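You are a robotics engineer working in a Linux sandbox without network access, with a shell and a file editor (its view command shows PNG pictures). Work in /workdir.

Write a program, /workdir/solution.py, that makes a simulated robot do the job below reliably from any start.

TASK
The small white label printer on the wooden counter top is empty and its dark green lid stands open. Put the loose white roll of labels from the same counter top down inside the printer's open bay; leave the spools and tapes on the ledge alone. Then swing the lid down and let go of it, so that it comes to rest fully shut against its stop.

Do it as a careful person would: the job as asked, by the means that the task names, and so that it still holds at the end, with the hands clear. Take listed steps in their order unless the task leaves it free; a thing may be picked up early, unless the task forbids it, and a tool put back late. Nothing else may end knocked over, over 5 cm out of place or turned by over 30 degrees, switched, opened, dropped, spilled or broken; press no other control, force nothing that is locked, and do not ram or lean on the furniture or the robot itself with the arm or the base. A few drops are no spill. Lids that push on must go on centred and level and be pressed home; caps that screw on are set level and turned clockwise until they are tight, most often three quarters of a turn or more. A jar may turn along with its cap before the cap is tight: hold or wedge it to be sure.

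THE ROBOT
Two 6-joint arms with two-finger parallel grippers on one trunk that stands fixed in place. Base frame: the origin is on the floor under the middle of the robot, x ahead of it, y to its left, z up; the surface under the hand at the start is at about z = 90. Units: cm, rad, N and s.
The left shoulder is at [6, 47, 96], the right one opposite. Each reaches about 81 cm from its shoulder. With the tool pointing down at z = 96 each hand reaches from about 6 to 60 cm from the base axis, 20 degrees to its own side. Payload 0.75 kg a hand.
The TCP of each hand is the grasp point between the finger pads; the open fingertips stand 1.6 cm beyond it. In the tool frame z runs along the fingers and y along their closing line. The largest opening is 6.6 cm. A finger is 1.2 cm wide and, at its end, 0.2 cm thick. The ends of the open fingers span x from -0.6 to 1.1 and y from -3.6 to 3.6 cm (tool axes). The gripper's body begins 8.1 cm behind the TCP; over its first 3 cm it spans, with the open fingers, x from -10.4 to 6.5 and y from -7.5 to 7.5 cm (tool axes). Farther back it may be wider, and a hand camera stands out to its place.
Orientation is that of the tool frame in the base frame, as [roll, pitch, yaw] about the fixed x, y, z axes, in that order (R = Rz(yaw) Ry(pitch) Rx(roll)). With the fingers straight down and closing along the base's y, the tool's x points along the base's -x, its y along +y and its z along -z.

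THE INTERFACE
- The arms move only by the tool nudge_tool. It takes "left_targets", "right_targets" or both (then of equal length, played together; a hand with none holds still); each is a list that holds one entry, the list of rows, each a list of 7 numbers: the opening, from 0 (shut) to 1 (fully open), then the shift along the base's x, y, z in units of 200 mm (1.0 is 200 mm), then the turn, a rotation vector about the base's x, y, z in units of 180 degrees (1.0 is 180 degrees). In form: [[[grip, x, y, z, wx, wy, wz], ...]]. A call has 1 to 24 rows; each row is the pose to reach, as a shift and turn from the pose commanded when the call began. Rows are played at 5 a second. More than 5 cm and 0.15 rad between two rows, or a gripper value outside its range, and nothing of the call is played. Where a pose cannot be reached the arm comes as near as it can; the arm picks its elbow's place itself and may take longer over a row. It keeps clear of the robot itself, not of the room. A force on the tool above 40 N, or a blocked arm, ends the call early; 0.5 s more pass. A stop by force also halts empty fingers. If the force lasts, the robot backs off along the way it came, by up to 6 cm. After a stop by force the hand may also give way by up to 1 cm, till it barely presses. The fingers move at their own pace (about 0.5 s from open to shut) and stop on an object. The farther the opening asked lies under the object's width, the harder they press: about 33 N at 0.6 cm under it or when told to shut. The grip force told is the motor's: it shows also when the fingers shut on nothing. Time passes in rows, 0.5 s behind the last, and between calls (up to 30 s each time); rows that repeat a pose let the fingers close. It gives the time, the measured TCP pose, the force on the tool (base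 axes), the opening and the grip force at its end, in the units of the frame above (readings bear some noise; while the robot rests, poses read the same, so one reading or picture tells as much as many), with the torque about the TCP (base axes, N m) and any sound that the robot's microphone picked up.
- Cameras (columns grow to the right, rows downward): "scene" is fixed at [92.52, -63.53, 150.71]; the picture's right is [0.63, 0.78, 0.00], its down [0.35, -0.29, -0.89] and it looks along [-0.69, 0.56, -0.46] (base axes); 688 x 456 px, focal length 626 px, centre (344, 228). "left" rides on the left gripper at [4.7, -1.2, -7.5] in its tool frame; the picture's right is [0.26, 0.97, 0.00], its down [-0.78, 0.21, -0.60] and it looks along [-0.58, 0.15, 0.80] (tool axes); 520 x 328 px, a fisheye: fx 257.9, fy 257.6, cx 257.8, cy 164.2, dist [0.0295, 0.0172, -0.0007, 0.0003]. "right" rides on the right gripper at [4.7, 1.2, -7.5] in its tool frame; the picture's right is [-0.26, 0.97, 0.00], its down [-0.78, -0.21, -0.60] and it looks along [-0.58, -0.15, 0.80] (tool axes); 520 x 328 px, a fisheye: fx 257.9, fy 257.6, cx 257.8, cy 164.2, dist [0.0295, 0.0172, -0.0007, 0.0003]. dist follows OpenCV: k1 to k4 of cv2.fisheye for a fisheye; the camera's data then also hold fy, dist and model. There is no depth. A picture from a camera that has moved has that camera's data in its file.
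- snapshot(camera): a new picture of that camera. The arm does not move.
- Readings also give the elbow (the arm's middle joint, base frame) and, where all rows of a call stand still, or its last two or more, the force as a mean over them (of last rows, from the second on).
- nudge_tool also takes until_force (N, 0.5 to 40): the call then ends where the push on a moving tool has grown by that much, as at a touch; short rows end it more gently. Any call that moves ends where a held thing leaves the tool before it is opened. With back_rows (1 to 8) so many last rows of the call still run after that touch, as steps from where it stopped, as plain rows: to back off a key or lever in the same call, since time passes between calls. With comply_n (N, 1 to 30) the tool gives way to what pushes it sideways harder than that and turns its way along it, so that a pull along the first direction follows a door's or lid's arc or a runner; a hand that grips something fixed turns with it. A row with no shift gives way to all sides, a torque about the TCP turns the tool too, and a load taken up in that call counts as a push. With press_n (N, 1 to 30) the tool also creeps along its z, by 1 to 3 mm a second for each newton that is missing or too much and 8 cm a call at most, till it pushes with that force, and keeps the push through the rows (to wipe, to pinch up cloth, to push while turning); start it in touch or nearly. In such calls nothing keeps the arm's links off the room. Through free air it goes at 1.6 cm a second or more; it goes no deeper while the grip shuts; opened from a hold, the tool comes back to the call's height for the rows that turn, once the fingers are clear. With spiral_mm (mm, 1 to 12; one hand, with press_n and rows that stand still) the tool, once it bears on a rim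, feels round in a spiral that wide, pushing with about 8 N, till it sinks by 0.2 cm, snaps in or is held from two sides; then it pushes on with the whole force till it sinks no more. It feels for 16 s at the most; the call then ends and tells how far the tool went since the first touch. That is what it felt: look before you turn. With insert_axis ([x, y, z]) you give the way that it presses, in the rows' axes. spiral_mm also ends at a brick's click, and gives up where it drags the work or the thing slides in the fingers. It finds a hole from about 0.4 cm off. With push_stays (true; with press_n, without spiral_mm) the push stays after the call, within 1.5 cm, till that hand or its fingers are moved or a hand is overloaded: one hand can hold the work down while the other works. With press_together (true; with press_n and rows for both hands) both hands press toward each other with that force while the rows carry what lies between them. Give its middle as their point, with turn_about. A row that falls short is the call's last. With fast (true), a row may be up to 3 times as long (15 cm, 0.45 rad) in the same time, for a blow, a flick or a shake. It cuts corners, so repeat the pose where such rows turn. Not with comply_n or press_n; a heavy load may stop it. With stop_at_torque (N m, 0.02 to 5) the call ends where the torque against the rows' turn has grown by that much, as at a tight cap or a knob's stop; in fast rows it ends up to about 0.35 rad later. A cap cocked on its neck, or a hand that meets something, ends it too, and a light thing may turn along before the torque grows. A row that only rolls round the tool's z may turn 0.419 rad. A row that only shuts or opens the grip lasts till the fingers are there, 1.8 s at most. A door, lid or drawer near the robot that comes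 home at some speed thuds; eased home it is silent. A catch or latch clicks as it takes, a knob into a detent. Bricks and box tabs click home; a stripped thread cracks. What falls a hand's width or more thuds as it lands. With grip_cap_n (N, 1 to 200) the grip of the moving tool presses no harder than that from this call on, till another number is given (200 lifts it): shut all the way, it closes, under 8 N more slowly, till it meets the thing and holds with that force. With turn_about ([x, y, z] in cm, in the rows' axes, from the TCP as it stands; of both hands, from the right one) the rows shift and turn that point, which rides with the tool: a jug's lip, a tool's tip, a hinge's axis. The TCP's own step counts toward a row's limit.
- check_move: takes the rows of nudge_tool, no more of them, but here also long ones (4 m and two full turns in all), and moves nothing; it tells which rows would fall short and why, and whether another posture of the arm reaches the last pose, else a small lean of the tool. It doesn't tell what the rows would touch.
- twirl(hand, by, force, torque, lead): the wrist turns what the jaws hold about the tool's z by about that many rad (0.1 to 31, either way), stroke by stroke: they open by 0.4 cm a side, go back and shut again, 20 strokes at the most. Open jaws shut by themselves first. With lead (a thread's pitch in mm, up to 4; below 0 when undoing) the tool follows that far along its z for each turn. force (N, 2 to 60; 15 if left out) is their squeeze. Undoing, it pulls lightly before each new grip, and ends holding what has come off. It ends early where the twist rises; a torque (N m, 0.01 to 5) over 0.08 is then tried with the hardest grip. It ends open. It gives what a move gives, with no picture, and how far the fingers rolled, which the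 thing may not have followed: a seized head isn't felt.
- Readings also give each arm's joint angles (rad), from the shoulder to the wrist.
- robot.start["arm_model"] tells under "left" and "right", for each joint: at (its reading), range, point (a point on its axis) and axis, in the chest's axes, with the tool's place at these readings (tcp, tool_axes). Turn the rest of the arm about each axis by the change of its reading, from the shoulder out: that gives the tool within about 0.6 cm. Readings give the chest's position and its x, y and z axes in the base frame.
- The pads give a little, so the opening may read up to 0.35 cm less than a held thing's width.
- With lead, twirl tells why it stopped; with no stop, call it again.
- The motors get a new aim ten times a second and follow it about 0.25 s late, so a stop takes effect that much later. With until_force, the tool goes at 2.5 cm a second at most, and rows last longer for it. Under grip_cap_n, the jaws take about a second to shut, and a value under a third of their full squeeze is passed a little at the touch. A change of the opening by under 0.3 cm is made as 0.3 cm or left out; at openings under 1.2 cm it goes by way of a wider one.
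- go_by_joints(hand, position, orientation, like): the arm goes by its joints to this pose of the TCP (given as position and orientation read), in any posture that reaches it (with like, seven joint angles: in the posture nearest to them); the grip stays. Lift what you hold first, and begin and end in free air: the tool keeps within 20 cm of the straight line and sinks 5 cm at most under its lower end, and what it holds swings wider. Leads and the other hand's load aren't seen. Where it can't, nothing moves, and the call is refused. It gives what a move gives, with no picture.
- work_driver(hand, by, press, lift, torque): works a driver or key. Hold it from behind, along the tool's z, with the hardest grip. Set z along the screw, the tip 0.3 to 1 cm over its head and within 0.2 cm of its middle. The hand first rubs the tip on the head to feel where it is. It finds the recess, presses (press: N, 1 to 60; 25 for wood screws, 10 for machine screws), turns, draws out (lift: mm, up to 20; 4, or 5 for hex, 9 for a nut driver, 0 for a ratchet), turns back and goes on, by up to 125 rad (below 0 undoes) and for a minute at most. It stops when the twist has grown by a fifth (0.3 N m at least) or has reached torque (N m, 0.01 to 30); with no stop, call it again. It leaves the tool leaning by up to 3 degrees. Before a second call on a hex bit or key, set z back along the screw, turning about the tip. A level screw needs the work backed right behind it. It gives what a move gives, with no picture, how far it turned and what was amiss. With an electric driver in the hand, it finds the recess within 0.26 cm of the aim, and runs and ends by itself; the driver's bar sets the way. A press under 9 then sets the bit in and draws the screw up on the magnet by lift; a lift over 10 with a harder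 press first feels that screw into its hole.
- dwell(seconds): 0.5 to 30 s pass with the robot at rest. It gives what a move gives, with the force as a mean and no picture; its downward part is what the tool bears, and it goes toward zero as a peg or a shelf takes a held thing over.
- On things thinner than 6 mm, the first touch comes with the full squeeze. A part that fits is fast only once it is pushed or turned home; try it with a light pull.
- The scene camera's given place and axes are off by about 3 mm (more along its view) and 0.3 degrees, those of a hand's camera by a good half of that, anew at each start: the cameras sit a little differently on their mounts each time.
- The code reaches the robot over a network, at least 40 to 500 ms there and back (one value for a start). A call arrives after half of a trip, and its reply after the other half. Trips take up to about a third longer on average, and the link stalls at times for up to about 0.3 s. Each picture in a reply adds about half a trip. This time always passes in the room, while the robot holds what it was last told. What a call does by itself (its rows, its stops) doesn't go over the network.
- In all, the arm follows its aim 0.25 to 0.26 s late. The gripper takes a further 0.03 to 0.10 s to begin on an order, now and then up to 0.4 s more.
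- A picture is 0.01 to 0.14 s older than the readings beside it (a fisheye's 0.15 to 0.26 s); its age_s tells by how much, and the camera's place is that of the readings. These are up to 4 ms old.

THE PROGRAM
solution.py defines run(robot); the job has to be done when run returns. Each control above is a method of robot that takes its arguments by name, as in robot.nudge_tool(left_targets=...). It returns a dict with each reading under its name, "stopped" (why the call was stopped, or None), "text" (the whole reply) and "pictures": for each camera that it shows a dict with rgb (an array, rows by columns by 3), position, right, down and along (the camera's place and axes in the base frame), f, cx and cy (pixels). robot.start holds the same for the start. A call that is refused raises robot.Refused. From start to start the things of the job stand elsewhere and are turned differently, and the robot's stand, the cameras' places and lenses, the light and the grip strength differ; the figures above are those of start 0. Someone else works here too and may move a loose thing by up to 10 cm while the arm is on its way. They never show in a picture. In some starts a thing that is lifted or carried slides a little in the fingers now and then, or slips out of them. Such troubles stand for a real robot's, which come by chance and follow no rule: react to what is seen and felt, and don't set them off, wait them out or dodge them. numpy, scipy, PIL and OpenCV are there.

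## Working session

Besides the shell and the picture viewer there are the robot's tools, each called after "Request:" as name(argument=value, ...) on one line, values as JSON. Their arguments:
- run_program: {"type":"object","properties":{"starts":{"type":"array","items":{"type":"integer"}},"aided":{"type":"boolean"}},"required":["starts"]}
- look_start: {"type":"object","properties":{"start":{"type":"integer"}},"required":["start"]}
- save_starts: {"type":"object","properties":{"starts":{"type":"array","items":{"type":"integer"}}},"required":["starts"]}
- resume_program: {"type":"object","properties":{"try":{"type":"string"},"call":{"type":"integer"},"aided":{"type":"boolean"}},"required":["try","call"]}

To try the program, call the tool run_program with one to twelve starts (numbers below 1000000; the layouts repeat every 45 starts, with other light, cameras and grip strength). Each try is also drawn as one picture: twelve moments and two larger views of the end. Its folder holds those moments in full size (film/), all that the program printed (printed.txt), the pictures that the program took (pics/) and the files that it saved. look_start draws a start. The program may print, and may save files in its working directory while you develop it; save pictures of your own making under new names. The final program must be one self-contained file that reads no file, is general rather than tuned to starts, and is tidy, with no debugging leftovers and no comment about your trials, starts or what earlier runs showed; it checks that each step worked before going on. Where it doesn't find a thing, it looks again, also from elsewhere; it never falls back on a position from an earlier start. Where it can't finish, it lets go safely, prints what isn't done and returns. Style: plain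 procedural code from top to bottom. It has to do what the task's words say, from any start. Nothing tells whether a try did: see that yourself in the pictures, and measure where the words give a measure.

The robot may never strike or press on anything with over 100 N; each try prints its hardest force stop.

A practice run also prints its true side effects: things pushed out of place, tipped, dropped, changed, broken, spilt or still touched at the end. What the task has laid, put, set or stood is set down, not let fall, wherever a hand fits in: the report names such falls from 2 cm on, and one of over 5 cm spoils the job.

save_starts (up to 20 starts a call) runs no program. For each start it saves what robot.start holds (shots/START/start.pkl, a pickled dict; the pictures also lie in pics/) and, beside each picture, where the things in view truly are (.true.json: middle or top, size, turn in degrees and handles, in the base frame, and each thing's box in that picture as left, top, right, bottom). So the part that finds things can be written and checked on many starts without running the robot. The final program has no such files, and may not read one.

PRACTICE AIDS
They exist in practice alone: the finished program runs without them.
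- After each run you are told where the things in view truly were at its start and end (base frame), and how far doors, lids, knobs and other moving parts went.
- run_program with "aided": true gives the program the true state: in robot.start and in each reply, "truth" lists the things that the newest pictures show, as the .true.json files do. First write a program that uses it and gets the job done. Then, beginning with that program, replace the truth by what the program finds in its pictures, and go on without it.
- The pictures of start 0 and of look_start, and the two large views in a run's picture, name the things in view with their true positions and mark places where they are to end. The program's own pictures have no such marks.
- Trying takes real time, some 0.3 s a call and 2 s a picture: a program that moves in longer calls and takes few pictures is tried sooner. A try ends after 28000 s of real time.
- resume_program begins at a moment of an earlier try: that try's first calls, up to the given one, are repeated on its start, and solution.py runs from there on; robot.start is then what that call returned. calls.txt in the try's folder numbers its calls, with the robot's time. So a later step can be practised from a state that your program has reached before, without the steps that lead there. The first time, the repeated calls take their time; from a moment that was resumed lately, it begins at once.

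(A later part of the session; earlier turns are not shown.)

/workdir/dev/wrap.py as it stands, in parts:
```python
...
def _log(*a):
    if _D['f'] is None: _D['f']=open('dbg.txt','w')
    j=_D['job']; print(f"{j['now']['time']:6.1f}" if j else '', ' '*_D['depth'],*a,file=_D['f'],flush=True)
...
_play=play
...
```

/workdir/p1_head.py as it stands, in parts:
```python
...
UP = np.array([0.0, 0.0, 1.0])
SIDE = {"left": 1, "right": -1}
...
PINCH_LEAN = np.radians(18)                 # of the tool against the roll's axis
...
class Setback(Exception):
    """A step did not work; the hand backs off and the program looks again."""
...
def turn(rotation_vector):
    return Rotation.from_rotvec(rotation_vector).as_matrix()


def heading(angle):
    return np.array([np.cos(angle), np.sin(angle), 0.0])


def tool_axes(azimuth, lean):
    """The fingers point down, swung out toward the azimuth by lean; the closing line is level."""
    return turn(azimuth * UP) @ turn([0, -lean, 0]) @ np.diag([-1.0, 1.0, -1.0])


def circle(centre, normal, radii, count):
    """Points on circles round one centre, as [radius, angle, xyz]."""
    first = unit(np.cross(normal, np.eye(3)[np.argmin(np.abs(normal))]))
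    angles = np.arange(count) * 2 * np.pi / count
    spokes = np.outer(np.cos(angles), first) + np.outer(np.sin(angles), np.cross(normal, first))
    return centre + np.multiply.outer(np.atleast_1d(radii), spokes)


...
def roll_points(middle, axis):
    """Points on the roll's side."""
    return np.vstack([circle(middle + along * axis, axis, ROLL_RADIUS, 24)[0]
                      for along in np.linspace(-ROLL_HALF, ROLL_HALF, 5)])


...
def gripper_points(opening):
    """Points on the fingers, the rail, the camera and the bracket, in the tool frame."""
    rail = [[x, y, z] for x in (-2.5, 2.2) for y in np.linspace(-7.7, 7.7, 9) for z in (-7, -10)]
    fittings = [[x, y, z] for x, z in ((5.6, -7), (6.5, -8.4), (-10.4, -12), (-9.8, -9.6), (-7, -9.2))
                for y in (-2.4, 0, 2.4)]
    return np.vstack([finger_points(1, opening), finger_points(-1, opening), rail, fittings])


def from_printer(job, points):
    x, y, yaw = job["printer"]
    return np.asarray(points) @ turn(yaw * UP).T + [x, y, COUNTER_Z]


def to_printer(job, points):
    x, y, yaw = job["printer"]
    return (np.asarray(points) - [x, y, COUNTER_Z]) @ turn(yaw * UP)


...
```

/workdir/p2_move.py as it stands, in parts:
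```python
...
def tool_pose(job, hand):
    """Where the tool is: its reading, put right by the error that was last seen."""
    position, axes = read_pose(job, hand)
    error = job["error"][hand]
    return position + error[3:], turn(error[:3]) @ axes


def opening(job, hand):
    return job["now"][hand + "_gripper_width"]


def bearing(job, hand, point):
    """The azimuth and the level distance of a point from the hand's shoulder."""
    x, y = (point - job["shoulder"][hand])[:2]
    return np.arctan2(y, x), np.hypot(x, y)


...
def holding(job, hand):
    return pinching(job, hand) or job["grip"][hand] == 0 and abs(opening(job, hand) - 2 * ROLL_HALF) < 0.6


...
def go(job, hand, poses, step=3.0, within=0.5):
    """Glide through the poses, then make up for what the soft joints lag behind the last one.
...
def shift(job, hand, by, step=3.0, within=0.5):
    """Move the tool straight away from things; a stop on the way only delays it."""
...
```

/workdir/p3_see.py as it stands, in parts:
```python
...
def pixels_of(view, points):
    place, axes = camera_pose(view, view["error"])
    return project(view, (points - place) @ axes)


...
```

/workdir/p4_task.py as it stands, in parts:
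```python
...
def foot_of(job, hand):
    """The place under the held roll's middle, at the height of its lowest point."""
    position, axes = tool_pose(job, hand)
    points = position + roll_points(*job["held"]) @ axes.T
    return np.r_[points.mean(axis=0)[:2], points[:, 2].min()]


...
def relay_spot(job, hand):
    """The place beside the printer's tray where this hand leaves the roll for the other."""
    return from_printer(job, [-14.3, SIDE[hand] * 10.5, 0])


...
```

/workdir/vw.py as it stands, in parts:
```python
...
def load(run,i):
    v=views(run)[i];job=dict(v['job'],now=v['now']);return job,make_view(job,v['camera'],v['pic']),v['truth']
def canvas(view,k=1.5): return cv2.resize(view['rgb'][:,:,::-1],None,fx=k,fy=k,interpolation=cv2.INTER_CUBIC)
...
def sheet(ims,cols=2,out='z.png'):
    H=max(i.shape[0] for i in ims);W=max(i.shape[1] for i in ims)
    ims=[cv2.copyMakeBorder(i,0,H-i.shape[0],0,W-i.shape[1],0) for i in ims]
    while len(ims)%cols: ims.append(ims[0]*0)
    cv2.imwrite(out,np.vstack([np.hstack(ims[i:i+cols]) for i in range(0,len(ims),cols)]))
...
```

View /workdir/runs/012_start17/film.png

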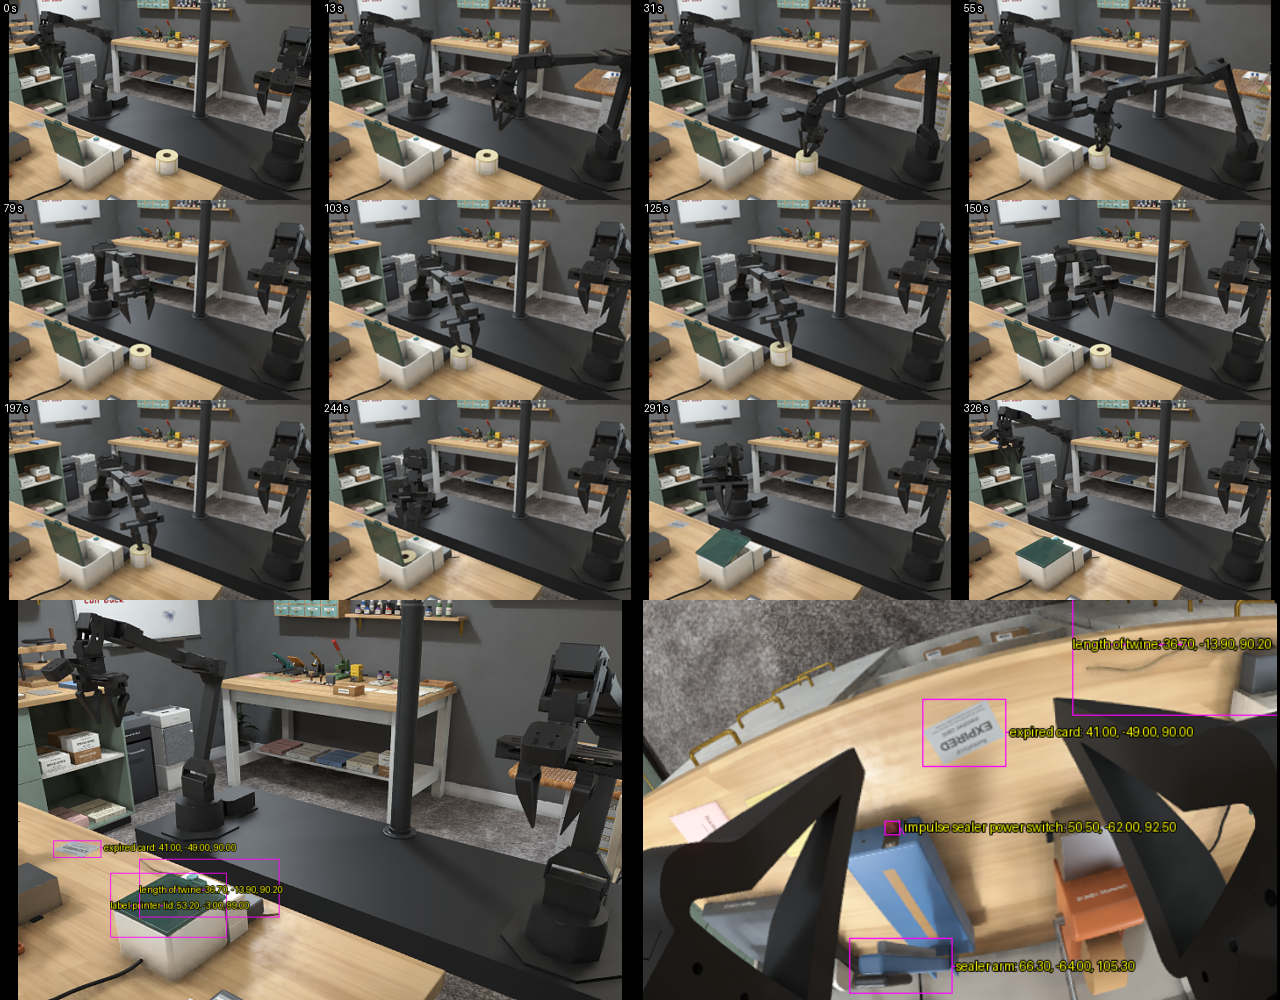

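```bash
cd /workdir && cat > tmp1.py <<'EOF'
exec(open('vw.py').read())
run='012_start17'
C=pickle.load(open(f'runs/{run}/calls.pkl','rb'))
for c in C:
    n=c['now'];h=c['hand']
    if 94<n['time']<118 or 176<n['time']<197 or 126<n['time']<139:
        print(f"{n['time']:.1f}",len(c['rows']),c['rows'][-1][1:4]*20,np.round(c['rows'][-1][4:]*180,1),np.array(n[h+'_position']),np.array(n[h+'_wrist_force']),'%.2f'%c['d'],np.round(n[h+'_joint angles'],2),n['stopped'] and 'STOP')
ims=[]
for i in (10,12,13,20):
    job,v,T=load(run,i);ims.append(canvas(v,1.3))
sheet(ims)
EOF
python3 tmp1.py
```

```text
97.1 7 [ 0.21  0.51 -1.97] [-0.3  0.   0. ] [36.55  8.58 96.91] [-0.7 -2.8  6.2] 57.82 [ 1.07  0.74  0.    0.81 -0.02  1.14  0.08] None
98.7 3 [-0.09  0.1  -0.43] [-0.2  0.3  0.1] [36.62  8.65 96.88] [-11.4 -23.9   0.3] 57.82 [ 1.07  0.74  0.    0.8  -0.02  1.14  0.08] None
100.3 3 [-0.16  0.03 -0.4 ] [-0.3  0.6 -0. ] [36.45  8.82 96.84] [ -9.4 -17.1   3.9] 57.87 [ 1.08  0.75  0.    0.8  -0.02  1.14  0.07] None
101.6 2 [ 0.01 -0.14 -0.36] [-0.4  0.5 -0.4] [36.45  8.85 96.82] [ -8.3 -16.2   4.7] 57.89 [ 1.08  0.75  0.    0.8  -0.02  1.14  0.07] None
103.0 2 [ 0.01 -0.17 -0.34] [-0.4  0.5 -0.3] [36.47  8.84 96.81] [ 5.4  8.4 16. ] 57.88 [ 1.08  0.75  0.    0.8  -0.01  1.14  0.07] None
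104.3 2 [-0.01 -0.16 -0.33] [-0.5  0.3 -0.3] [36.48  8.8  96.83] [ 9.6 15.7 17.6] 57.86 [ 1.08  0.74  0.    0.8  -0.01  1.14  0.07] None
106.3 5 [ 0.08  0.04 -0.91] [-0.5  0.3 -0.3] [36.49  8.85 96.8 ] [ 2.1  5.  19.8] 57.85 [ 1.07  0.74  0.    0.8  -0.01  1.13  0.07] None
108.0 4 [ 0.07 -0.01 -0.88] [-0.7  0.2 -0.2] [36.61  8.89 96.8 ] [-11.  -19.6  12.5] 57.91 [ 1.07  0.75  0.    0.79 -0.01  1.14  0.08] None
109.9 4 [-0.05 -0.05 -0.88] [-0.7  0.4  0. ] [36.71  8.98 96.66] [ 0.3  1.1 23.2] 57.93 [ 1.07  0.76  0.    0.79 -0.02  1.13  0.08] None
111.6 4 [-0.15 -0.14 -0.74] [-0.7  0.6  0.1] [36.69  8.97 96.63] [-11.5 -21.5  17.1] 57.92 [ 1.07  0.76  0.    0.79 -0.02  1.13  0.07] None
113.5 4 [-0.13 -0.13 -0.71] [-0.7  0.6 -0.3] [36.69  8.99 96.67] [3.1 5.2 3.5] 57.93 [ 1.07  0.76  0.    0.79 -0.02  1.13  0.07] STOP
115.2 4 [-0.13 -0.15 -0.75] [-0.8  0.6 -0.3] [36.69  8.99 96.67] [2.7 4.  4.3] 57.89 [ 1.07  0.75  0.    0.8  -0.02  1.13  0.07] None
117.1 3 [0. 0. 0.] [0. 0. 0.] [36.76  8.94 96.68] [1.  4.1 3.6] 57.88 [ 1.07  0.75  0.    0.8  -0.02  1.13  0.07] None
128.8 3 [ 0.07 -0.13 -0.8 ] [-0.7  1.2  0. ] [36.72  8.94 98.6 ] [10.1 20.1  0.1] 57.84 [ 1.07  0.72  0.    0.8  -0.01  1.12  0.07] None
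130.4 3 [ 0.06 -0.11 -0.89] [-0.9  0.9  0.1] [36.71  8.62 98.55] [-10.8 -19.8 -10.2] 57.88 [1.07 0.72 0.   0.8  0.   1.14 0.07] None
132.0 3 [ 0.07  0.21 -0.84] [-0.3  0.2  0.1] [36.72  8.76 98.67] [-10.8 -17.9  -6.7] 57.88 [1.07 0.72 0.   0.8  0.   1.13 0.07] None
133.5 3 [ 0.06  0.07 -0.96] [-0.8  0.2  0.1] [36.78  8.87 98.31] [-0.6  1.3  4. ] 57.87 [1.07 0.73 0.   0.8  0.   1.13 0.07] None
135.1 3 [-0.   -0.04 -0.6 ] [-0.8  0.2  0.1] [36.85  8.8  97.66] [-4.9 -8.  -1.6] 57.91 [1.06 0.74 0.   0.79 0.   1.13 0.06] None
137.1 5 [-0.03  0.09 -1.21] [-0.8  0.5 -0.2] [36.89  8.92 97.02] [-13.2 -24.5  -3. ] 57.96 [1.07 0.75 0.   0.79 0.   1.13 0.06] None
138.7 3 [-0.07 -0.03 -0.57] [-0.4  0.5 -0.2] [36.84  8.97 96.7 ] [-12.7 -21.8  -1.7] 57.98 [1.07 0.76 0.   0.79 0.   1.13 0.06] None
179.2 7 [ 0.27  0.47 -1.99] [-0.3  0.1 -0. ] [35.98  8.3  96.77] [3.4 4.6 7.5] 57.81 [ 1.08  0.74  0.    0.8  -0.    1.17  0.07] None
180.8 3 [ 0.01 -0.04 -0.47] [-0.8  0.2 -0.1] [36.    8.29 96.38] [-12.2 -25.3  -4.3] 57.87 [ 1.08  0.75  0.    0.8  -0.01  1.17  0.07] None
182.6 4 [ 0.08  0.12 -0.65] [-0.2  0.2 -0.1] [36.    8.33 96.28] [-11.1 -19.2   2.4] 57.87 [ 1.08  0.75  0.    0.8  -0.01  1.17  0.07] None
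184.2 3 [ 0.08  0.08 -0.55] [-0.1  0.4  0. ] [36.04  8.62 95.95] [ -9.4 -15.3   3.2] 58.03 [ 1.08  0.77  0.    0.78 -0.01  1.18  0.07] None
185.8 3 [ 0.04 -0.21 -0.22] [-0.2  0.3 -0.2] [36.05  8.69 95.87] [-1.4 -0.2  9.2] 58.00 [ 1.08  0.77  0.    0.78 -0.01  1.17  0.07] None
187.3 3 [ 0.03 -0.28 -0.14] [-0.3  0.4 -0.2] [36.05  8.67 95.88] [ 7.4 18.7 14.4] 57.99 [ 1.08  0.76  0.    0.79 -0.01  1.17  0.06] None
188.9 3 [ 0.03 -0.26 -0.15] [-0.4  0.3 -0.5] [36.01  8.59 95.93] [10.4 23.9 15.9] 57.84 [ 1.08  0.76  0.    0.8  -0.    1.16  0.06] None
190.2 2 [ 0.07 -0.18 -0.2 ] [-0.6  0.3 -0.5] [36.03  8.42 95.95] [ 1.9  8.1 13.3] 57.85 [ 1.08  0.76  0.    0.8  -0.    1.17  0.06] None
196.6 3 [0. 0. 0.] [0. 0. 0.] [36.17  8.23 95.87] [ 3.8 10.3 14.7] 57.82 [ 1.07  0.75  0.    0.8  -0.    1.17  0.08] None
```

View /workdir/z.png

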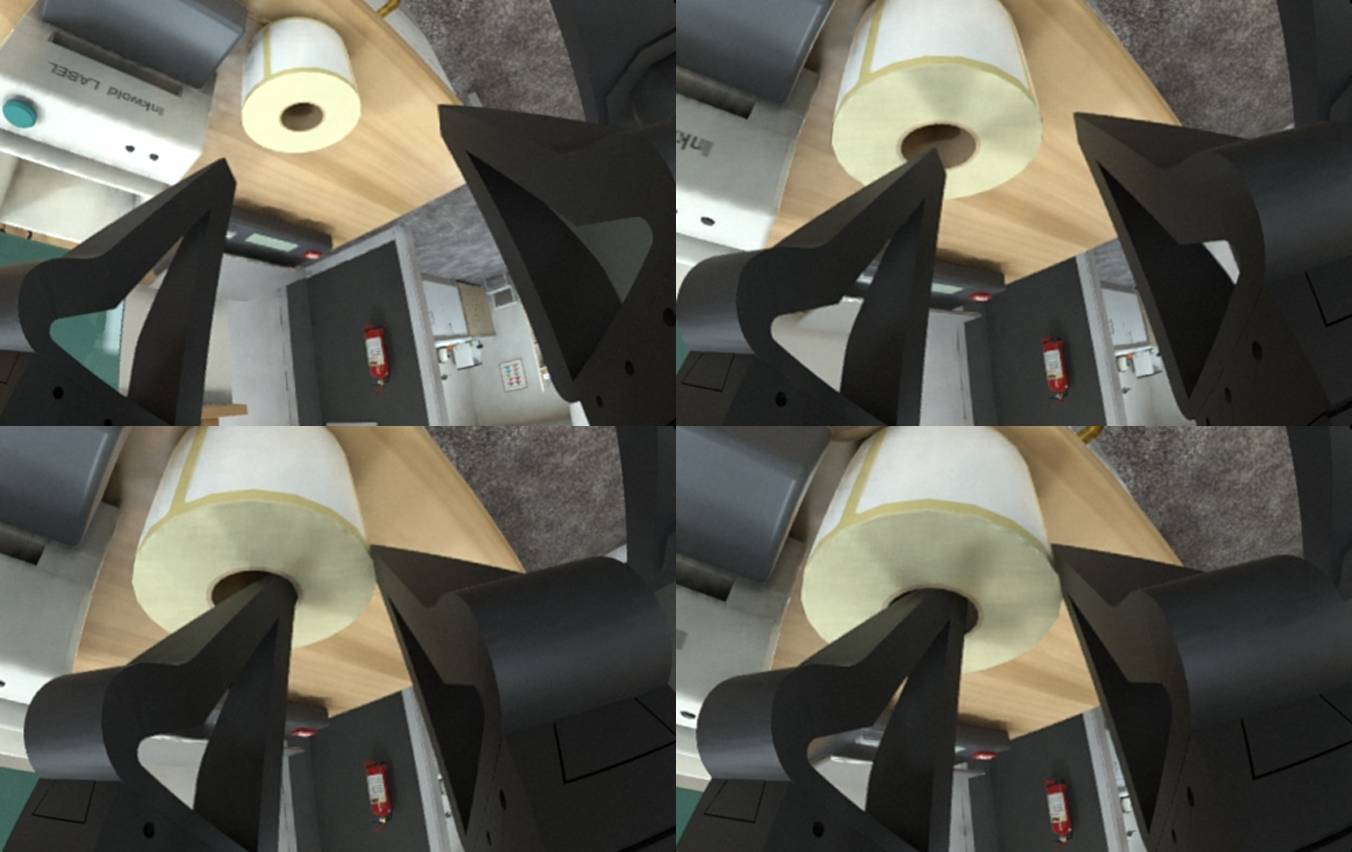

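```bash
cd /workdir && cat > tmp1.py <<'EOF'
exec(open('vw.py').read())
def top(run,i,z=0.2):
    job,v,T=load(run,i)
    if v['camera'] in SIDE: pass
    k=14
    x,y=np.arange(12,-24,-1/k),np.arange(32,-20,-1/k)
    Y,X=np.meshgrid(y,x);P=from_printer(job,np.stack([X,Y,0*X+z],-1))
    px=pixels_of(v,P).astype(np.float32)
    im=cv2.remap(v['rgb'][:,:,::-1].copy(),px[...,0],px[...,1],cv2.INTER_CUBIC)
    for sx in (-14.3,):
        cv2.circle(im,(int((32-10.5)*k),int((12-sx)*k)),int(3.6*k),(255,0,255),1)
    for gx in range(-20,11,5): cv2.putText(im,str(gx),(0,int((12-gx)*k)),0,.4,(0,0,255))
    for gy in range(-15,31,5): cv2.putText(im,str(gy),(int((32-gy)*k),12),0,.4,(0,0,255))
    return im
sheet([top('012_start17',3),top('012_start17',-1),top('012_start23',3),top('012_start18',3)])
EOF
python3 tmp1.py
```

```text
(no output)
```

View /workdir/z.png

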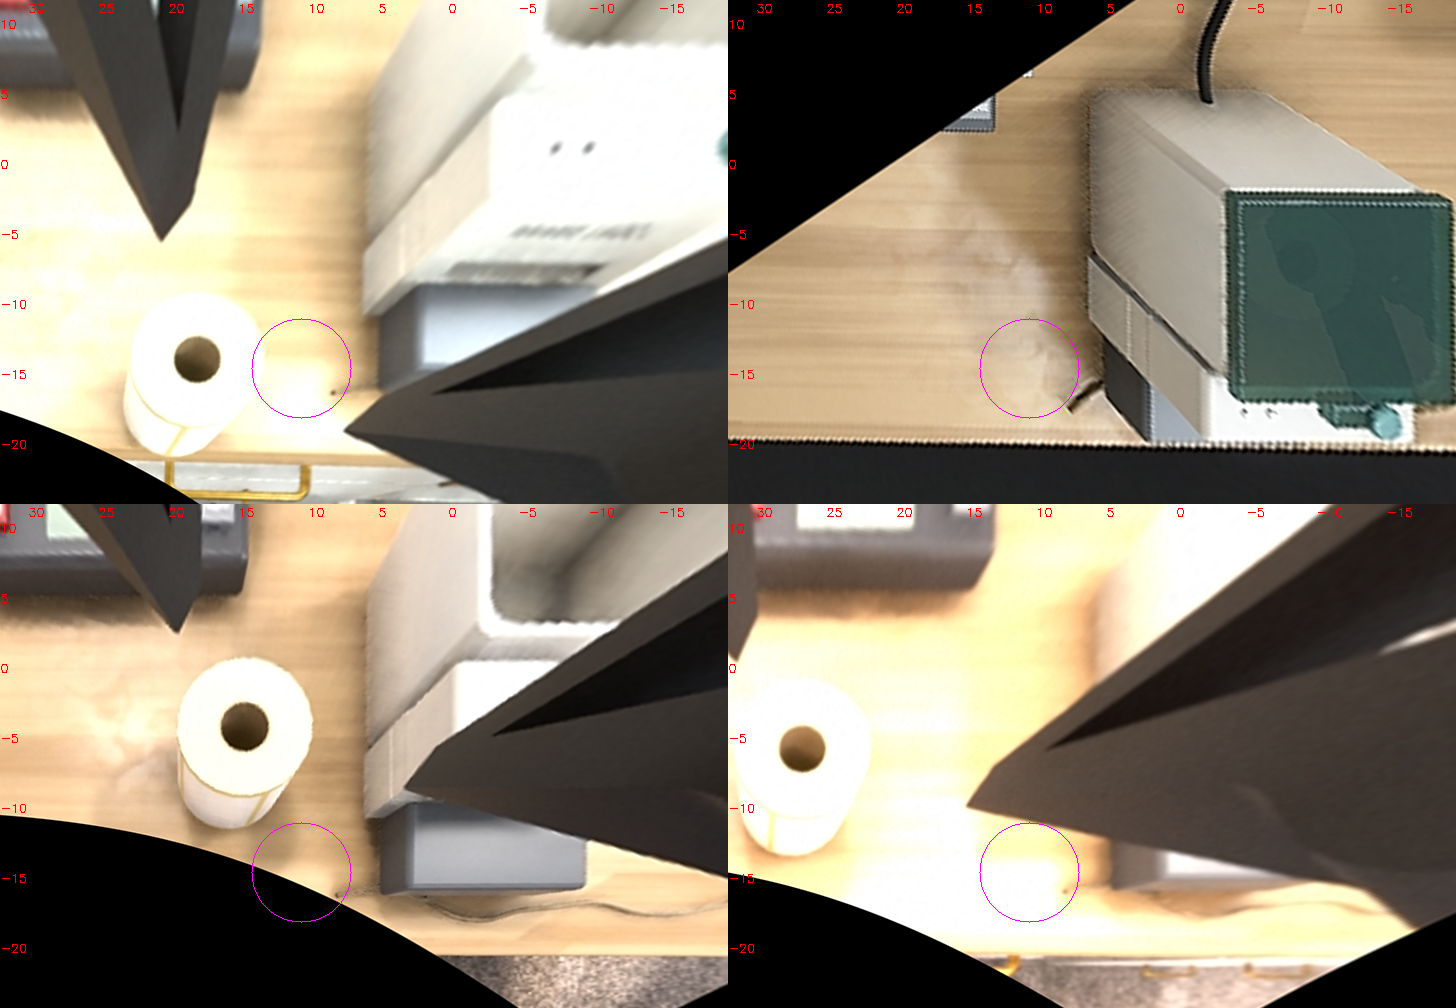

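```bash
cd /workdir && sed -i 's/\[-14.3, SIDE\[hand\] \* 10.5, 0\]/[-13.2, SIDE[hand] * 10.9, 0]/' p4_task.py && cat > dev/inject.py <<'EOF'

# ======== fault injection ========
_I={'armed':None,'done':False}
_run2=run
def run(robot):
    _I['rng']=np.random.default_rng(int(robot.start['pictures']['scene']['rgb'].sum())+SEED)
    _run2(robot)
def _drop(job,hand):
    g=(opening(job,hand)+1.0)/6.6
    _play(job,hand,[[g,0,0,0,0,0,0]]*5);_play(job,hand,[[0,0,0,0,0,0,0]]*5)
    _I['done']=True
_pb=put_in_bay
def put_in_bay(job,hand):
    if not _I['done']:
        rng=_I['rng']
        if MODE=='topple':
            p,R=tool_pose(job,hand);m=from_printer(job,[rng.uniform(-12,-5),rng.uniform(15,24),7.5])
            yaw=rng.uniform(-1.5,1.5);az=bearing(job,hand,m)[0]+yaw
            A=tool_axes(az,PINCH_LEAN);B=turn(rng.choice([-1,1])*1.15*heading(az))@A
            _log('INJECT topple',to_printer(job,m),np.degrees(az))
            go(job,hand,[(m+2*UP-A@job['held'][0],A),(m-B@job['held'][0],B)],1.5,1.0)
            pts=tool_pose(job,hand)[0]+np.vstack([gripper_points(3.4),roll_points(*job['held'])])@B.T
            go(job,hand,[(tool_pose(job,hand)[0]-(pts[:,2].min()-91)*UP,B)],1,1.0)
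            _drop(job,hand)
            shift(job,hand,-5*B[:,2]+4*UP,1.5,2)
            raise Setback('injected')
        _I['armed']=rng.uniform(*SPAN)
    return _pb(job,hand)
_play3=play
def play(job,hand,rows):
    if _I['armed'] is not None and not _I['done'] and holding(job,hand):
        rows=np.array(rows);p=foot_of(job,hand)
        for k,r in enumerate(rows):
            q=to_printer(job,p+20*r[1:4]);d=np.hypot(*q[:2])
            prog=q[2]/11.6*10 if q[2]<10.8 and d>6 else 10+10*(1-min(d/13,1))
            if prog>=_I['armed']:
                _play3(job,hand,rows[:k+1]);_log('INJECT slip',round(_I['armed'],1),to_printer(job,foot_of(job,hand)))
                _drop(job,hand);job['now']['stopped']='injected slip';return False
    return _play3(job,hand,rows)
EOF
cat > build.sh <<'EOF'
#!/bin/bash
cd /workdir; cat p1_head.py p2_move.py p3_see.py p4_task.py > solution.py
[ "$1" = dev ] && cat dev/wrap.py >> solution.py
[ -n "$2" ] && { echo "$2" >> solution.py; cat dev/inject.py >> solution.py; }
python3 -m py_compile solution.py && echo built $(wc -l < solution.py)
EOF
./build.sh dev "MODE='topple';SEED=0"
```

```text
built 1167
```

Request:
run_program(starts=[25,31,30], aided=true)

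```text
start 25: the program ran to its end; ended at 228 s after 155 calls; force stops 1, the hardest at 40 N; side effects: none; picture: runs/013_start25/film.png
truly, at the start (base frame, cm): label roll middle [37.4, 21.9, 92.7], turned 24.0 degrees; label printer lid middle [60.0, 2.0, 105.4], turned to 97.9 degrees (shut 0.0, open 100.0); expired card middle [41.0, -44.0, 90.0], turned -78.0 degrees; impulse sealer power switch middle [50.5, -57.0, 92.5], slid to -0.0 (shut 0.0, open 1.4); sealer arm middle [66.3, -59.0, 105.3], turned to -0.0 degrees (shut 0.0, open 24.0); card sleeve middle [47.8, -74.0, 90.1], turned -87.0 degrees
truly, at the end (base frame, cm): label printer lid middle [53.2, 2.0, 99.0], turned to -0.0 degrees (shut 0.0, open 100.0); expired card middle [41.0, -44.0, 90.0], turned -78.0 degrees; impulse sealer power switch middle [50.5, -57.0, 92.5], slid to -0.0 (shut 0.0, open 1.4); sealer arm middle [66.3, -59.0, 105.3], turned to -0.0 degrees (shut 0.0, open 24.0); scale on button middle [60.0, 32.8, 93.1], slid to -0.0 (shut 0.0, open 0.2); card sleeve middle [47.8, -74.0, 90.1], turned -87.0 degrees
truly, parts that move: label printer lid turns from 0 (shut) to 100 (open) degrees: 97.9 at the start, -0 to 97.9 on the way, -0 at the end; impulse sealer power switch slides from 0 (shut) to 14 (open) mm: -0 at the start, -0 to -0 on the way, -0 at the end; sealer arm turns from 0 (shut) to 24 (open) degrees: -0 at the start, -0 to -0 on the way, -0 at the end; label button slides from 0 (shut) to 2 (open) mm: -0 at the start, -0 to -0 on the way, -0 at the end; scale tare button slides from 0 (shut) to 2 (open) mm: -0 at the start, -0 to -0 on the way, -0 at the end; top card drawer slides from 0 (shut) to 390 (open) mm: 0 at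 the start, 0 to 0 on the way, 0 at the end; scale pan slides from 0 (shut) to 13 (open) mm: 0.1 at the start, 0.1 to 0.1 on the way, 0.1 at the end; second card drawer slides from 0 (shut) to 390 (open) mm: 0 at the start, 0 to 0 on the way, 0 at the end
Trying again: stopped in row 3 (left hand): the force on the tool passed its limit at 40 N (the readings are from after the stop); the commanded pose is now the measured one
Trying again: injected
Done: the roll is in the bay and the lid is shut.

start 31: the program ran to its end; ended at 250 s after 150 calls; force stops 0; side effects: none; picture: runs/013_start31/film.png
truly, at the start (base frame, cm): label roll middle [38.3, 24.1, 92.7], turned -159.0 degrees; label roll bay top [48.2, 7.0, 91.3], turned -90.0 degrees; label printer lid middle [55.0, 7.0, 105.4], turned to 97.9 degrees (shut 0.0, open 100.0); expired card middle [36.0, -39.0, 90.0], turned -78.0 degrees; impulse sealer power switch middle [45.5, -52.0, 92.5], slid to -0.0 (shut 0.0, open 1.4); sealer arm middle [61.3, -54.0, 105.3], turned to -0.0 degrees (shut 0.0, open 24.0); scale on button middle [55.0, 37.8, 93.1], slid to -0.0 (shut 0.0, open 0.2); card sleeve middle [42.8, -69.0, 90.1], turned -87.0 degrees; impulse sealer middle [62.0, -54.0, 95.5], turned -90.0 degrees; tape lever middle [72.0, -33.3, 107.0], turned to -0.0 degrees (shut 0.0, open 65.0)
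truly, at the end (base frame, cm): label roll bay top [48.2, 7.0, 91.3], turned -90.0 degrees; label printer lid middle [48.2, 7.0, 99.0], turned to -0.0 degrees (shut 0.0, open 100.0); expired card middle [36.0, -39.0, 90.0], turned -78.0 degrees; impulse sealer power switch middle [45.5, -52.0, 92.5], slid to -0.0 (shut 0.0, open 1.4); sealer arm middle [61.3, -54.0, 105.3], turned to -0.0 degrees (shut 0.0, open 24.0); scale on button middle [55.0, 37.8, 93.1], slid to -0.0 (shut 0.0, open 0.2); card sleeve middle [42.8, -69.0, 90.1], turned -87.0 degrees; impulse sealer middle [62.0, -54.0, 95.5], turned -90.0 degrees; scale tare button middle [55.0, 24.2, 93.1], slid to -0.0 (shut 0.0, open 0.2); tape lever middle [72.0, -33.3, 107.0], turned to -0.0 degrees (shut 0.0, open 65.0)
truly, parts that move: label printer lid turns from 0 (shut) to 100 (open) degrees: 97.9 at the start, -0 to 97.9 on the way, -0 at the end; impulse sealer power switch slides from 0 (shut) to 14 (open) mm: -0 at the start, -0 to -0 on the way, -0 at the end; sealer arm turns from 0 (shut) to 24 (open) degrees: -0 at the start, -0 to -0 on the way, -0 at the end; scale on button slides from 0 (shut) to 2 (open) mm: -0 at the start, -0 to -0 on the way, -0 at the end; tape lever turns from 0 (shut) to 65 (open) degrees: -0 at the start, -0 to -0 on the way, -0 at the end; label button slides from 0 (shut) to 2 (open) mm: -0 at the start, -0 to -0 on the way, -0 at the end; top card drawer slides from 0 (shut) to 390 (open) mm: 0 at the start, 0 to 0 on the way, 0 at the end; scale pan slides from 0 (shut) to 13 (open) mm: 0.1 at the start, 0.1 to 0.1 on the way, 0.1 at the end
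Trying again: the roll is not where it was
Trying again: injected
Done: the roll is in the bay and the lid is shut.

start 30: the program ran to its end; ended at 192 s after 133 calls; force stops 0; side effects: none; picture: runs/013_start30/film.png
truly, at the start (base frame, cm): label roll middle [43.7, 26.4, 92.7], turned 116.0 degrees; label roll bay top [48.2, 7.0, 91.3], turned -90.0 degrees; label printer lid middle [55.0, 7.0, 105.4], turned to 97.9 degrees (shut 0.0, open 100.0); expired card middle [36.0, -39.0, 90.0], turned -78.0 degrees; impulse sealer power switch middle [45.5, -52.0, 92.5], slid to -0.0 (shut 0.0, open 1.4); sealer arm middle [61.3, -54.0, 105.3], turned to -0.0 degrees (shut 0.0, open 24.0); scale on button middle [55.0, 37.8, 93.1], slid to -0.0 (shut 0.0, open 0.2); card sleeve middle [42.8, -69.0, 90.1], turned -87.0 degrees; impulse sealer middle [62.0, -54.0, 95.5], turned -90.0 degrees; scale tare button middle [55.0, 24.2, 93.1], slid to -0.0 (shut 0.0, open 0.2); postal scale middle [65.6, 31.0, 91.4], turned -90.0 degrees
truly, at the end (base frame, cm): label roll bay top [48.2, 7.0, 91.3], turned -90.0 degrees; label printer lid middle [48.2, 7.0, 99.0], turned to -0.0 degrees (shut 0.0, open 100.0); expired card middle [36.0, -39.0, 90.0], turned -78.0 degrees; impulse sealer power switch middle [45.5, -52.0, 92.5], slid to -0.0 (shut 0.0, open 1.4); sealer arm middle [61.3, -54.0, 105.3], turned to -0.0 degrees (shut 0.0, open 24.0); scale on button middle [55.0, 37.8, 93.1], slid to -0.0 (shut 0.0, open 0.2); card sleeve middle [42.8, -69.0, 90.1], turned -87.0 degrees; impulse sealer middle [62.0, -54.0, 95.5], turned -90.0 degrees; scale tare button middle [55.0, 24.2, 93.1], slid to -0.0 (shut 0.0, open 0.2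)
truly, parts that move: label printer lid turns from 0 (shut) to 100 (open) degrees: 97.9 at the start, -0 to 97.9 on the way, -0 at the end; impulse sealer power switch slides from 0 (shut) to 14 (open) mm: -0 at the start, -0 to -0 on the way, -0 at the end; sealer arm turns from 0 (shut) to 24 (open) degrees: -0 at the start, -0 to -0 on the way, -0 at the end; scale on button slides from 0 (shut) to 2 (open) mm: -0 at the start, -0 to -0 on the way, -0 at the end; scale tare button slides from 0 (shut) to 2 (open) mm: -0 at the start, -0 to -0 on the way, -0 at the end; label button slides from 0 (shut) to 2 (open) mm: -0 at the start, -0 to -0 on the way, -0 at the end; top card drawer slides from 0 (shut) to 390 (open) mm: 0 at the start, 0 to 0 on the way, 0 at the end; scale pan slides from 0 (shut) to 13 (open) mm: 0.1 at the start, 0.1 to 0.1 on the way, 0.1 at the end
Trying again: the arm is held back
Trying again: injected
Done: the roll is in the bay and the lid is shut.
```

```bash
cd /workdir && for s in 25 31 30; do echo == $s; sed -n '/INJECT/,/> shut_lid/p' runs/013_start$s/dbg.txt | grep -v "register\|gl l.*w 6.6\|> insp" | cut -c1-140 | sed 's/lid 97.*//' | grep -v " gl " ; done
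```

```text
== 25
  74.3  INJECT topple [-9.17 19.38  7.5 ] -13.342519471944458
  96.9   look 13 left T roll [45.5, 26.1, 92.7] 0 -11.0 
  96.9  > roll_in_bay {}
  96.9   seek_roll None
  96.9  > find_roll
  96.9   look 14 scene T roll [45.5, 26.1, 92.7] 0 -11.0 
  96.9   seek_roll ([46.17 26.73 92.8 ], [0.   0.01 1.  ])
  96.9  < find_roll ([46.17 26.73 92.8 ], [0.   0.01 1.  ])
 102.2   look 15 left T roll [45.5, 26.1, 92.7] 0 -11.0 
 102.2  > pick left ([46.17 26.73 92.8 ], [0.   0.01 1.  ])
 107.6   look 16 left T roll [45.5, 26.1, 92.7] 0 -11.0 
 107.6   seek_roll ([46.15 26.93 93.02], [-0.03  0.01  1.  ])
 114.0   look 17 left T roll [45.5, 26.1, 92.7] 0 -11.0 
 114.0   seek_roll ([46.1  26.93 92.89], [-0.02 -0.    1.  ])
 118.5   look 18 left T roll [45.5, 26.1, 92.7] 0 -11.0 
 118.5   seek_roll ([46.06 26.94 92.85], [-0.02 -0.    1.  ])
 125.1   look 19 left T roll [45.7, 25.9, 92.8] 0 -15.0 
 125.1   held [0.04 2.27 0.23] [-0.28 -0.02 -0.96]  centre [-7.28 24.21  2.87] tilt 2 true-est [-0.42 -0.31 -0.07] w 2.5
 131.4   look 20 left T roll [45.9, 25.7, 94.7] 1 -15.0 
 131.4   held [0.08 2.28 0.24] [-0.27 -0.01 -0.96]  centre [-7.17 24.07  4.83] tilt 3 true-est [-0.33 -0.37 -0.13] w 2.5
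 131.4  > put_in_bay left
 144.4   look 21 left T roll [53.3, 1.7, 105.4] 28 -4.0 
 144.4   held [0.01 2.29 0.27] [-0.26 -0.01 -0.96]  centre [-0.29 -0.15 15.68] tilt 29 true-est [ 0.19 -0.15 -0.28] w 2.5
 154.5   look 22 left T roll [53.5, 1.9, 97.4] 19 -7.0 
 154.5   held [0.04 2.29 0.28] [-0.26 -0.01 -0.97]  centre [-0.03  0.05  7.66] tilt 20 true-est [ 0.13 -0.15 -0.26] w 2.5
 154.5   > set_down left -0.37 [54.19  2.63 91.3 ]
 158.4    > let_go left
 171.2   look 23 left T roll [53.0, 2.5, 94.1] 1 -7.0 
 171.2  > roll_in_bay {}
 171.2   seek_roll ([53.52  3.18 94.3 ], [-0.01  0.01  1.  ])
 171.2  < roll_in_bay ([53.52  3.18 94.3 ], [-0.01  0.01  1.  ])
 171.2  > shut_lid
== 31
  66.7  INJECT topple [-5.96 23.23  7.5 ] -38.55591495853237
  92.7   look 12 left T roll [42.8, 29.4, 92.7] 0 -176.0 
  92.7  > roll_in_bay {}
  92.7   seek_roll None
  92.7  > find_roll
  92.7   look 13 scene T roll [42.8, 29.4, 92.7] 0 -176.0 
  92.7   seek_roll ([43.18 29.77 92.83], [0.01 0.02 1.  ])
  92.7  < find_roll ([43.18 29.77 92.83], [0.01 0.02 1.  ])
  99.0   look 14 left T roll [42.8, 29.4, 92.7] 0 -176.0 
  99.0  > pick left ([43.18 29.77 92.83], [0.01 0.02 1.  ])
 103.4   look 15 left T roll [42.8, 29.4, 92.7] 0 -176.0 
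 103.4   seek_roll ([43.03 29.86 92.94], [-0.02 -0.    1.  ])
 110.3   look 16 left T roll [42.8, 29.4, 92.7] 0 -176.0 
 110.3   seek_roll ([42.94 29.82 92.91], [-0.01 -0.    1.  ])
 117.7   look 17 left T roll [42.8, 29.4, 92.7] 0 -176.0 
 117.7   seek_roll ([42.93 29.8  92.88], [-0.01 -0.    1.  ])
 129.5   look 18 left T roll [42.9, 29.0, 92.8] 1 -178.0 
 129.5   held [0.09 2.02 0.04] [-0.28 -0.03 -0.96]  centre [-5.27 22.16  2.93] tilt 2 true-est [-0.23 -0.16 -0.13] w 2.41
 135.1   look 19 left T roll [43.1, 29.0, 94.5] 1 -178.0 
 135.1   held [0.1  2.03 0.02] [-0.28 -0.02 -0.96]  centre [-5.18 22.12  4.68] tilt 2 true-est [-0.12 -0.12 -0.18] w 2.41
 135.1  > put_in_bay left
 146.0   look 20 left T roll [48.5, 7.0, 104.7] 11 -174.0 
 146.0   held [0.12 2.04 0.09] [-0.28 -0.02 -0.96]  centre [-0.01 -0.08 14.74] tilt 12 true-est [ 0.11  0.08 -0.04] w 2.41
 154.5   look 21 left T roll [48.3, 7.0, 96.7] 1 -175.0 
 154.5   held [0.12 2.02 0.06] [-0.27 -0.03 -0.96]  centre [-0.23  0.04  6.7 ] tilt 2 true-est [ 0.13 -0.04  0.  ] w 2.41
 154.5   > set_down left -0.37 [48.04  7.32 91.3 ]
 161.8    > let_go left
 180.0   look 22 left T roll [47.9, 7.0, 94.1] 1 -175.0 
 180.0  > roll_in_bay {}
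 180.0   seek_roll ([48.12  7.36 94.26], [-0.    0.01  1.  ])
 180.0  < roll_in_bay ([48.12  7.36 94.26], [-0.    0.01  1.  ])
 180.0  > shut_lid
== 30
  32.6  INJECT topple [-10.99  21.83   7.5 ] -109.69175939478488
  38.0  !!  ['left hand out of reach, approached as far as the arm can: row 22 (row 22: joint 6 at its end (1 is at the shoulder); short by 
  39.0  !!  ['left hand out of reach, approached as far as the arm can: row 1 (row 1: joint 6 at its end (1 is at the shoulder); short by 1.
  39.9  !!  ['left hand out of reach, approached as far as the arm can: row 1 (row 1: joint 6 at its end (1 is at the shoulder); short by 1.
  40.7  !!  ['left hand out of reach, approached as far as the arm can: row 1 (row 1: joint 6 at its end (1 is at the shoulder); short by 1.
  41.6  !!  ['left hand out of reach, approached as far as the arm can: row 1 (row 1: joint 6 at its end (1 is at the shoulder); short by 1.
  42.4  !!  ['left hand out of reach, approached as far as the arm can: row 1 (row 1: joint 6 at its end (1 is at the shoulder); short by 1.
  44.5  INJECT topple [-8.24 18.66  7.5 ] -61.41330728667717
  64.2   look 8 left T roll [40.8, 23.6, 92.7] 0 109.0 
  64.2  > roll_in_bay {}
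  64.2   seek_roll None
  64.2  > find_roll
  64.2   look 9 scene T roll [40.8, 23.6, 92.7] 0 109.0 
  64.2   seek_roll ([40.91 23.34 92.76], [0.01 0.02 1.  ])
  64.2  < find_roll ([40.91 23.34 92.76], [0.01 0.02 1.  ])
  69.1   look 10 left T roll [40.8, 23.6, 92.7] 0 109.0 
  69.1  > pick left ([40.91 23.34 92.76], [0.01 0.02 1.  ])
  72.6   look 11 left T roll [40.8, 23.6, 92.7] 0 109.0 
  72.6   seek_roll ([40.82 23.67 92.65], [-0.01 -0.    1.  ])
  78.3   look 12 left T roll [40.8, 23.6, 92.7] 0 109.0 
  78.3   seek_roll ([40.72 23.47 92.63], [-0.01 -0.    1.  ])
  82.2   look 13 left T roll [40.8, 23.6, 92.7] 0 109.0 
  82.2   seek_roll ([40.65 23.4  92.62], [-0.01 -0.    1.  ])
  88.3   look 14 left T roll [40.6, 23.7, 92.8] 0 111.0 
  88.3   held [0.53 2.18 0.13] [-0.3  -0.01 -0.95]  centre [-7.7  16.84  2.64] tilt 1 true-est [-0.1  -0.14  0.16] w 2.57
  94.1   look 15 left T roll [40.8, 23.5, 94.9] 1 111.0 
  94.1   held [0.54 2.2  0.17] [-0.28 -0.   -0.96]  centre [-7.56 16.69  4.8 ] tilt 2 true-est [-0.04 -0.19  0.1 ] w 2.54
  94.1  > put_in_bay left
 102.0   look 16 left T roll [48.7, 7.0, 105.6] 18 119.0 
 102.0   held [0.55 2.26 0.23] [-0.2   0.01 -0.98]  centre [-0.01 -0.11 15.56] tilt 19 true-est [0.31 0.11 0.04] w 2.52
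 109.3   look 17 left T roll [48.6, 7.3, 97.0] 10 120.0 
 109.3   held [0.54 2.23 0.3 ] [-0.14  0.01 -0.99]  centre [-0.09  0.11  6.94] tilt 11 true-est [0.29 0.19 0.06] w 2.5
 109.3   > set_down left -0.37 [47.65  6.9  91.3 ]
 112.8    > let_go left
 125.0   look 18 left T roll [47.9, 7.3, 94.1] 1 122.0 
 125.0  > roll_in_bay {}
 125.0   seek_roll ([47.89  7.05 94.32], [ 0.01 -0.    1.  ])
 125.0  < roll_in_bay ([47.89  7.05 94.32], [ 0.01 -0.    1.  ])
 125.0  > shut_lid
```

View /workdir/runs/013_start31/film.png

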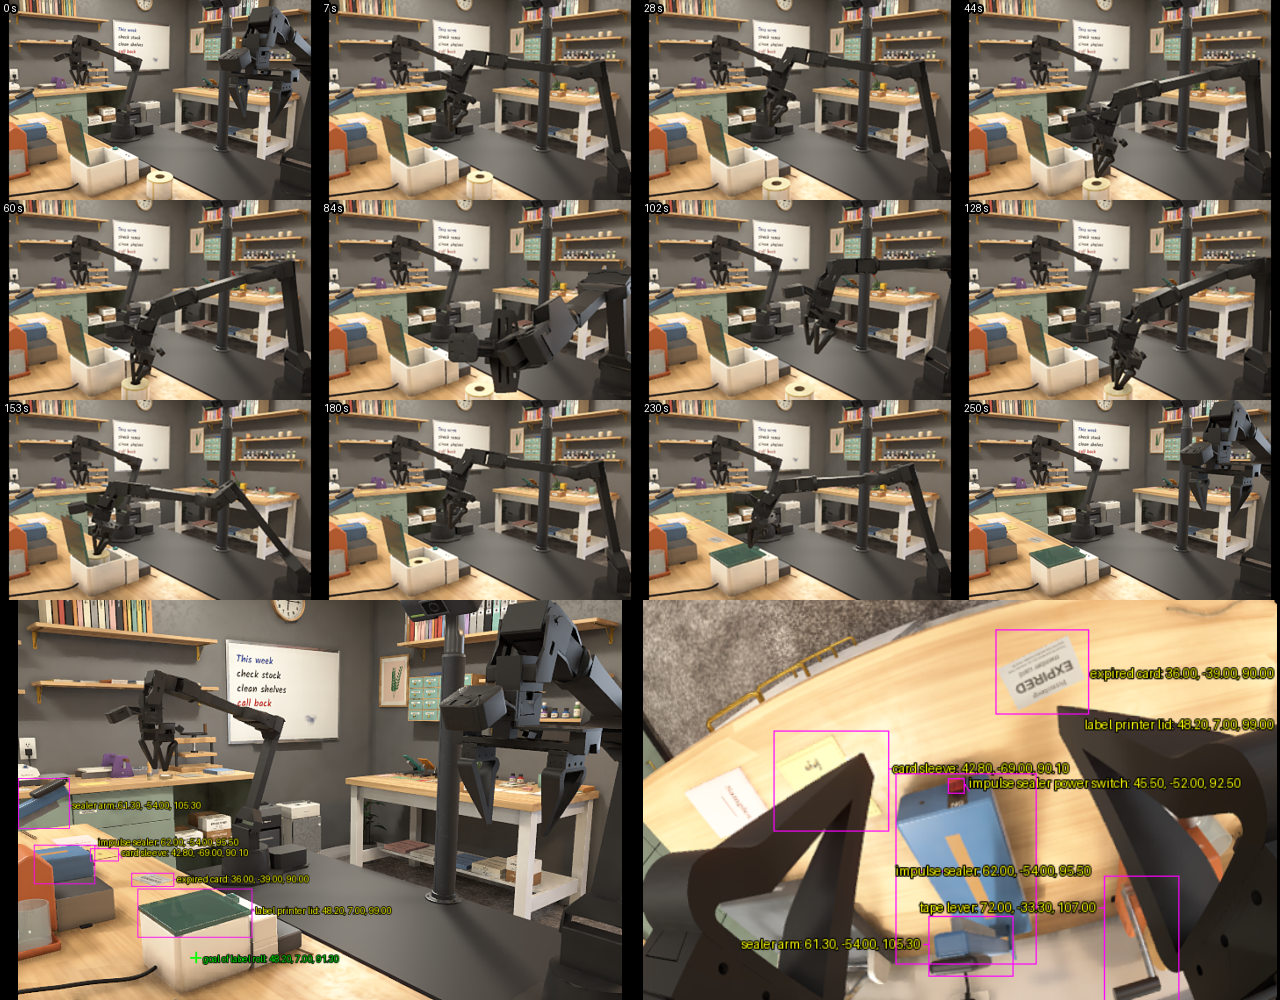

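```bash
cd /workdir && ./build.sh dev "MODE='slip';SEED=0;SPAN=(8,19)"
```

```text
built 1167
```

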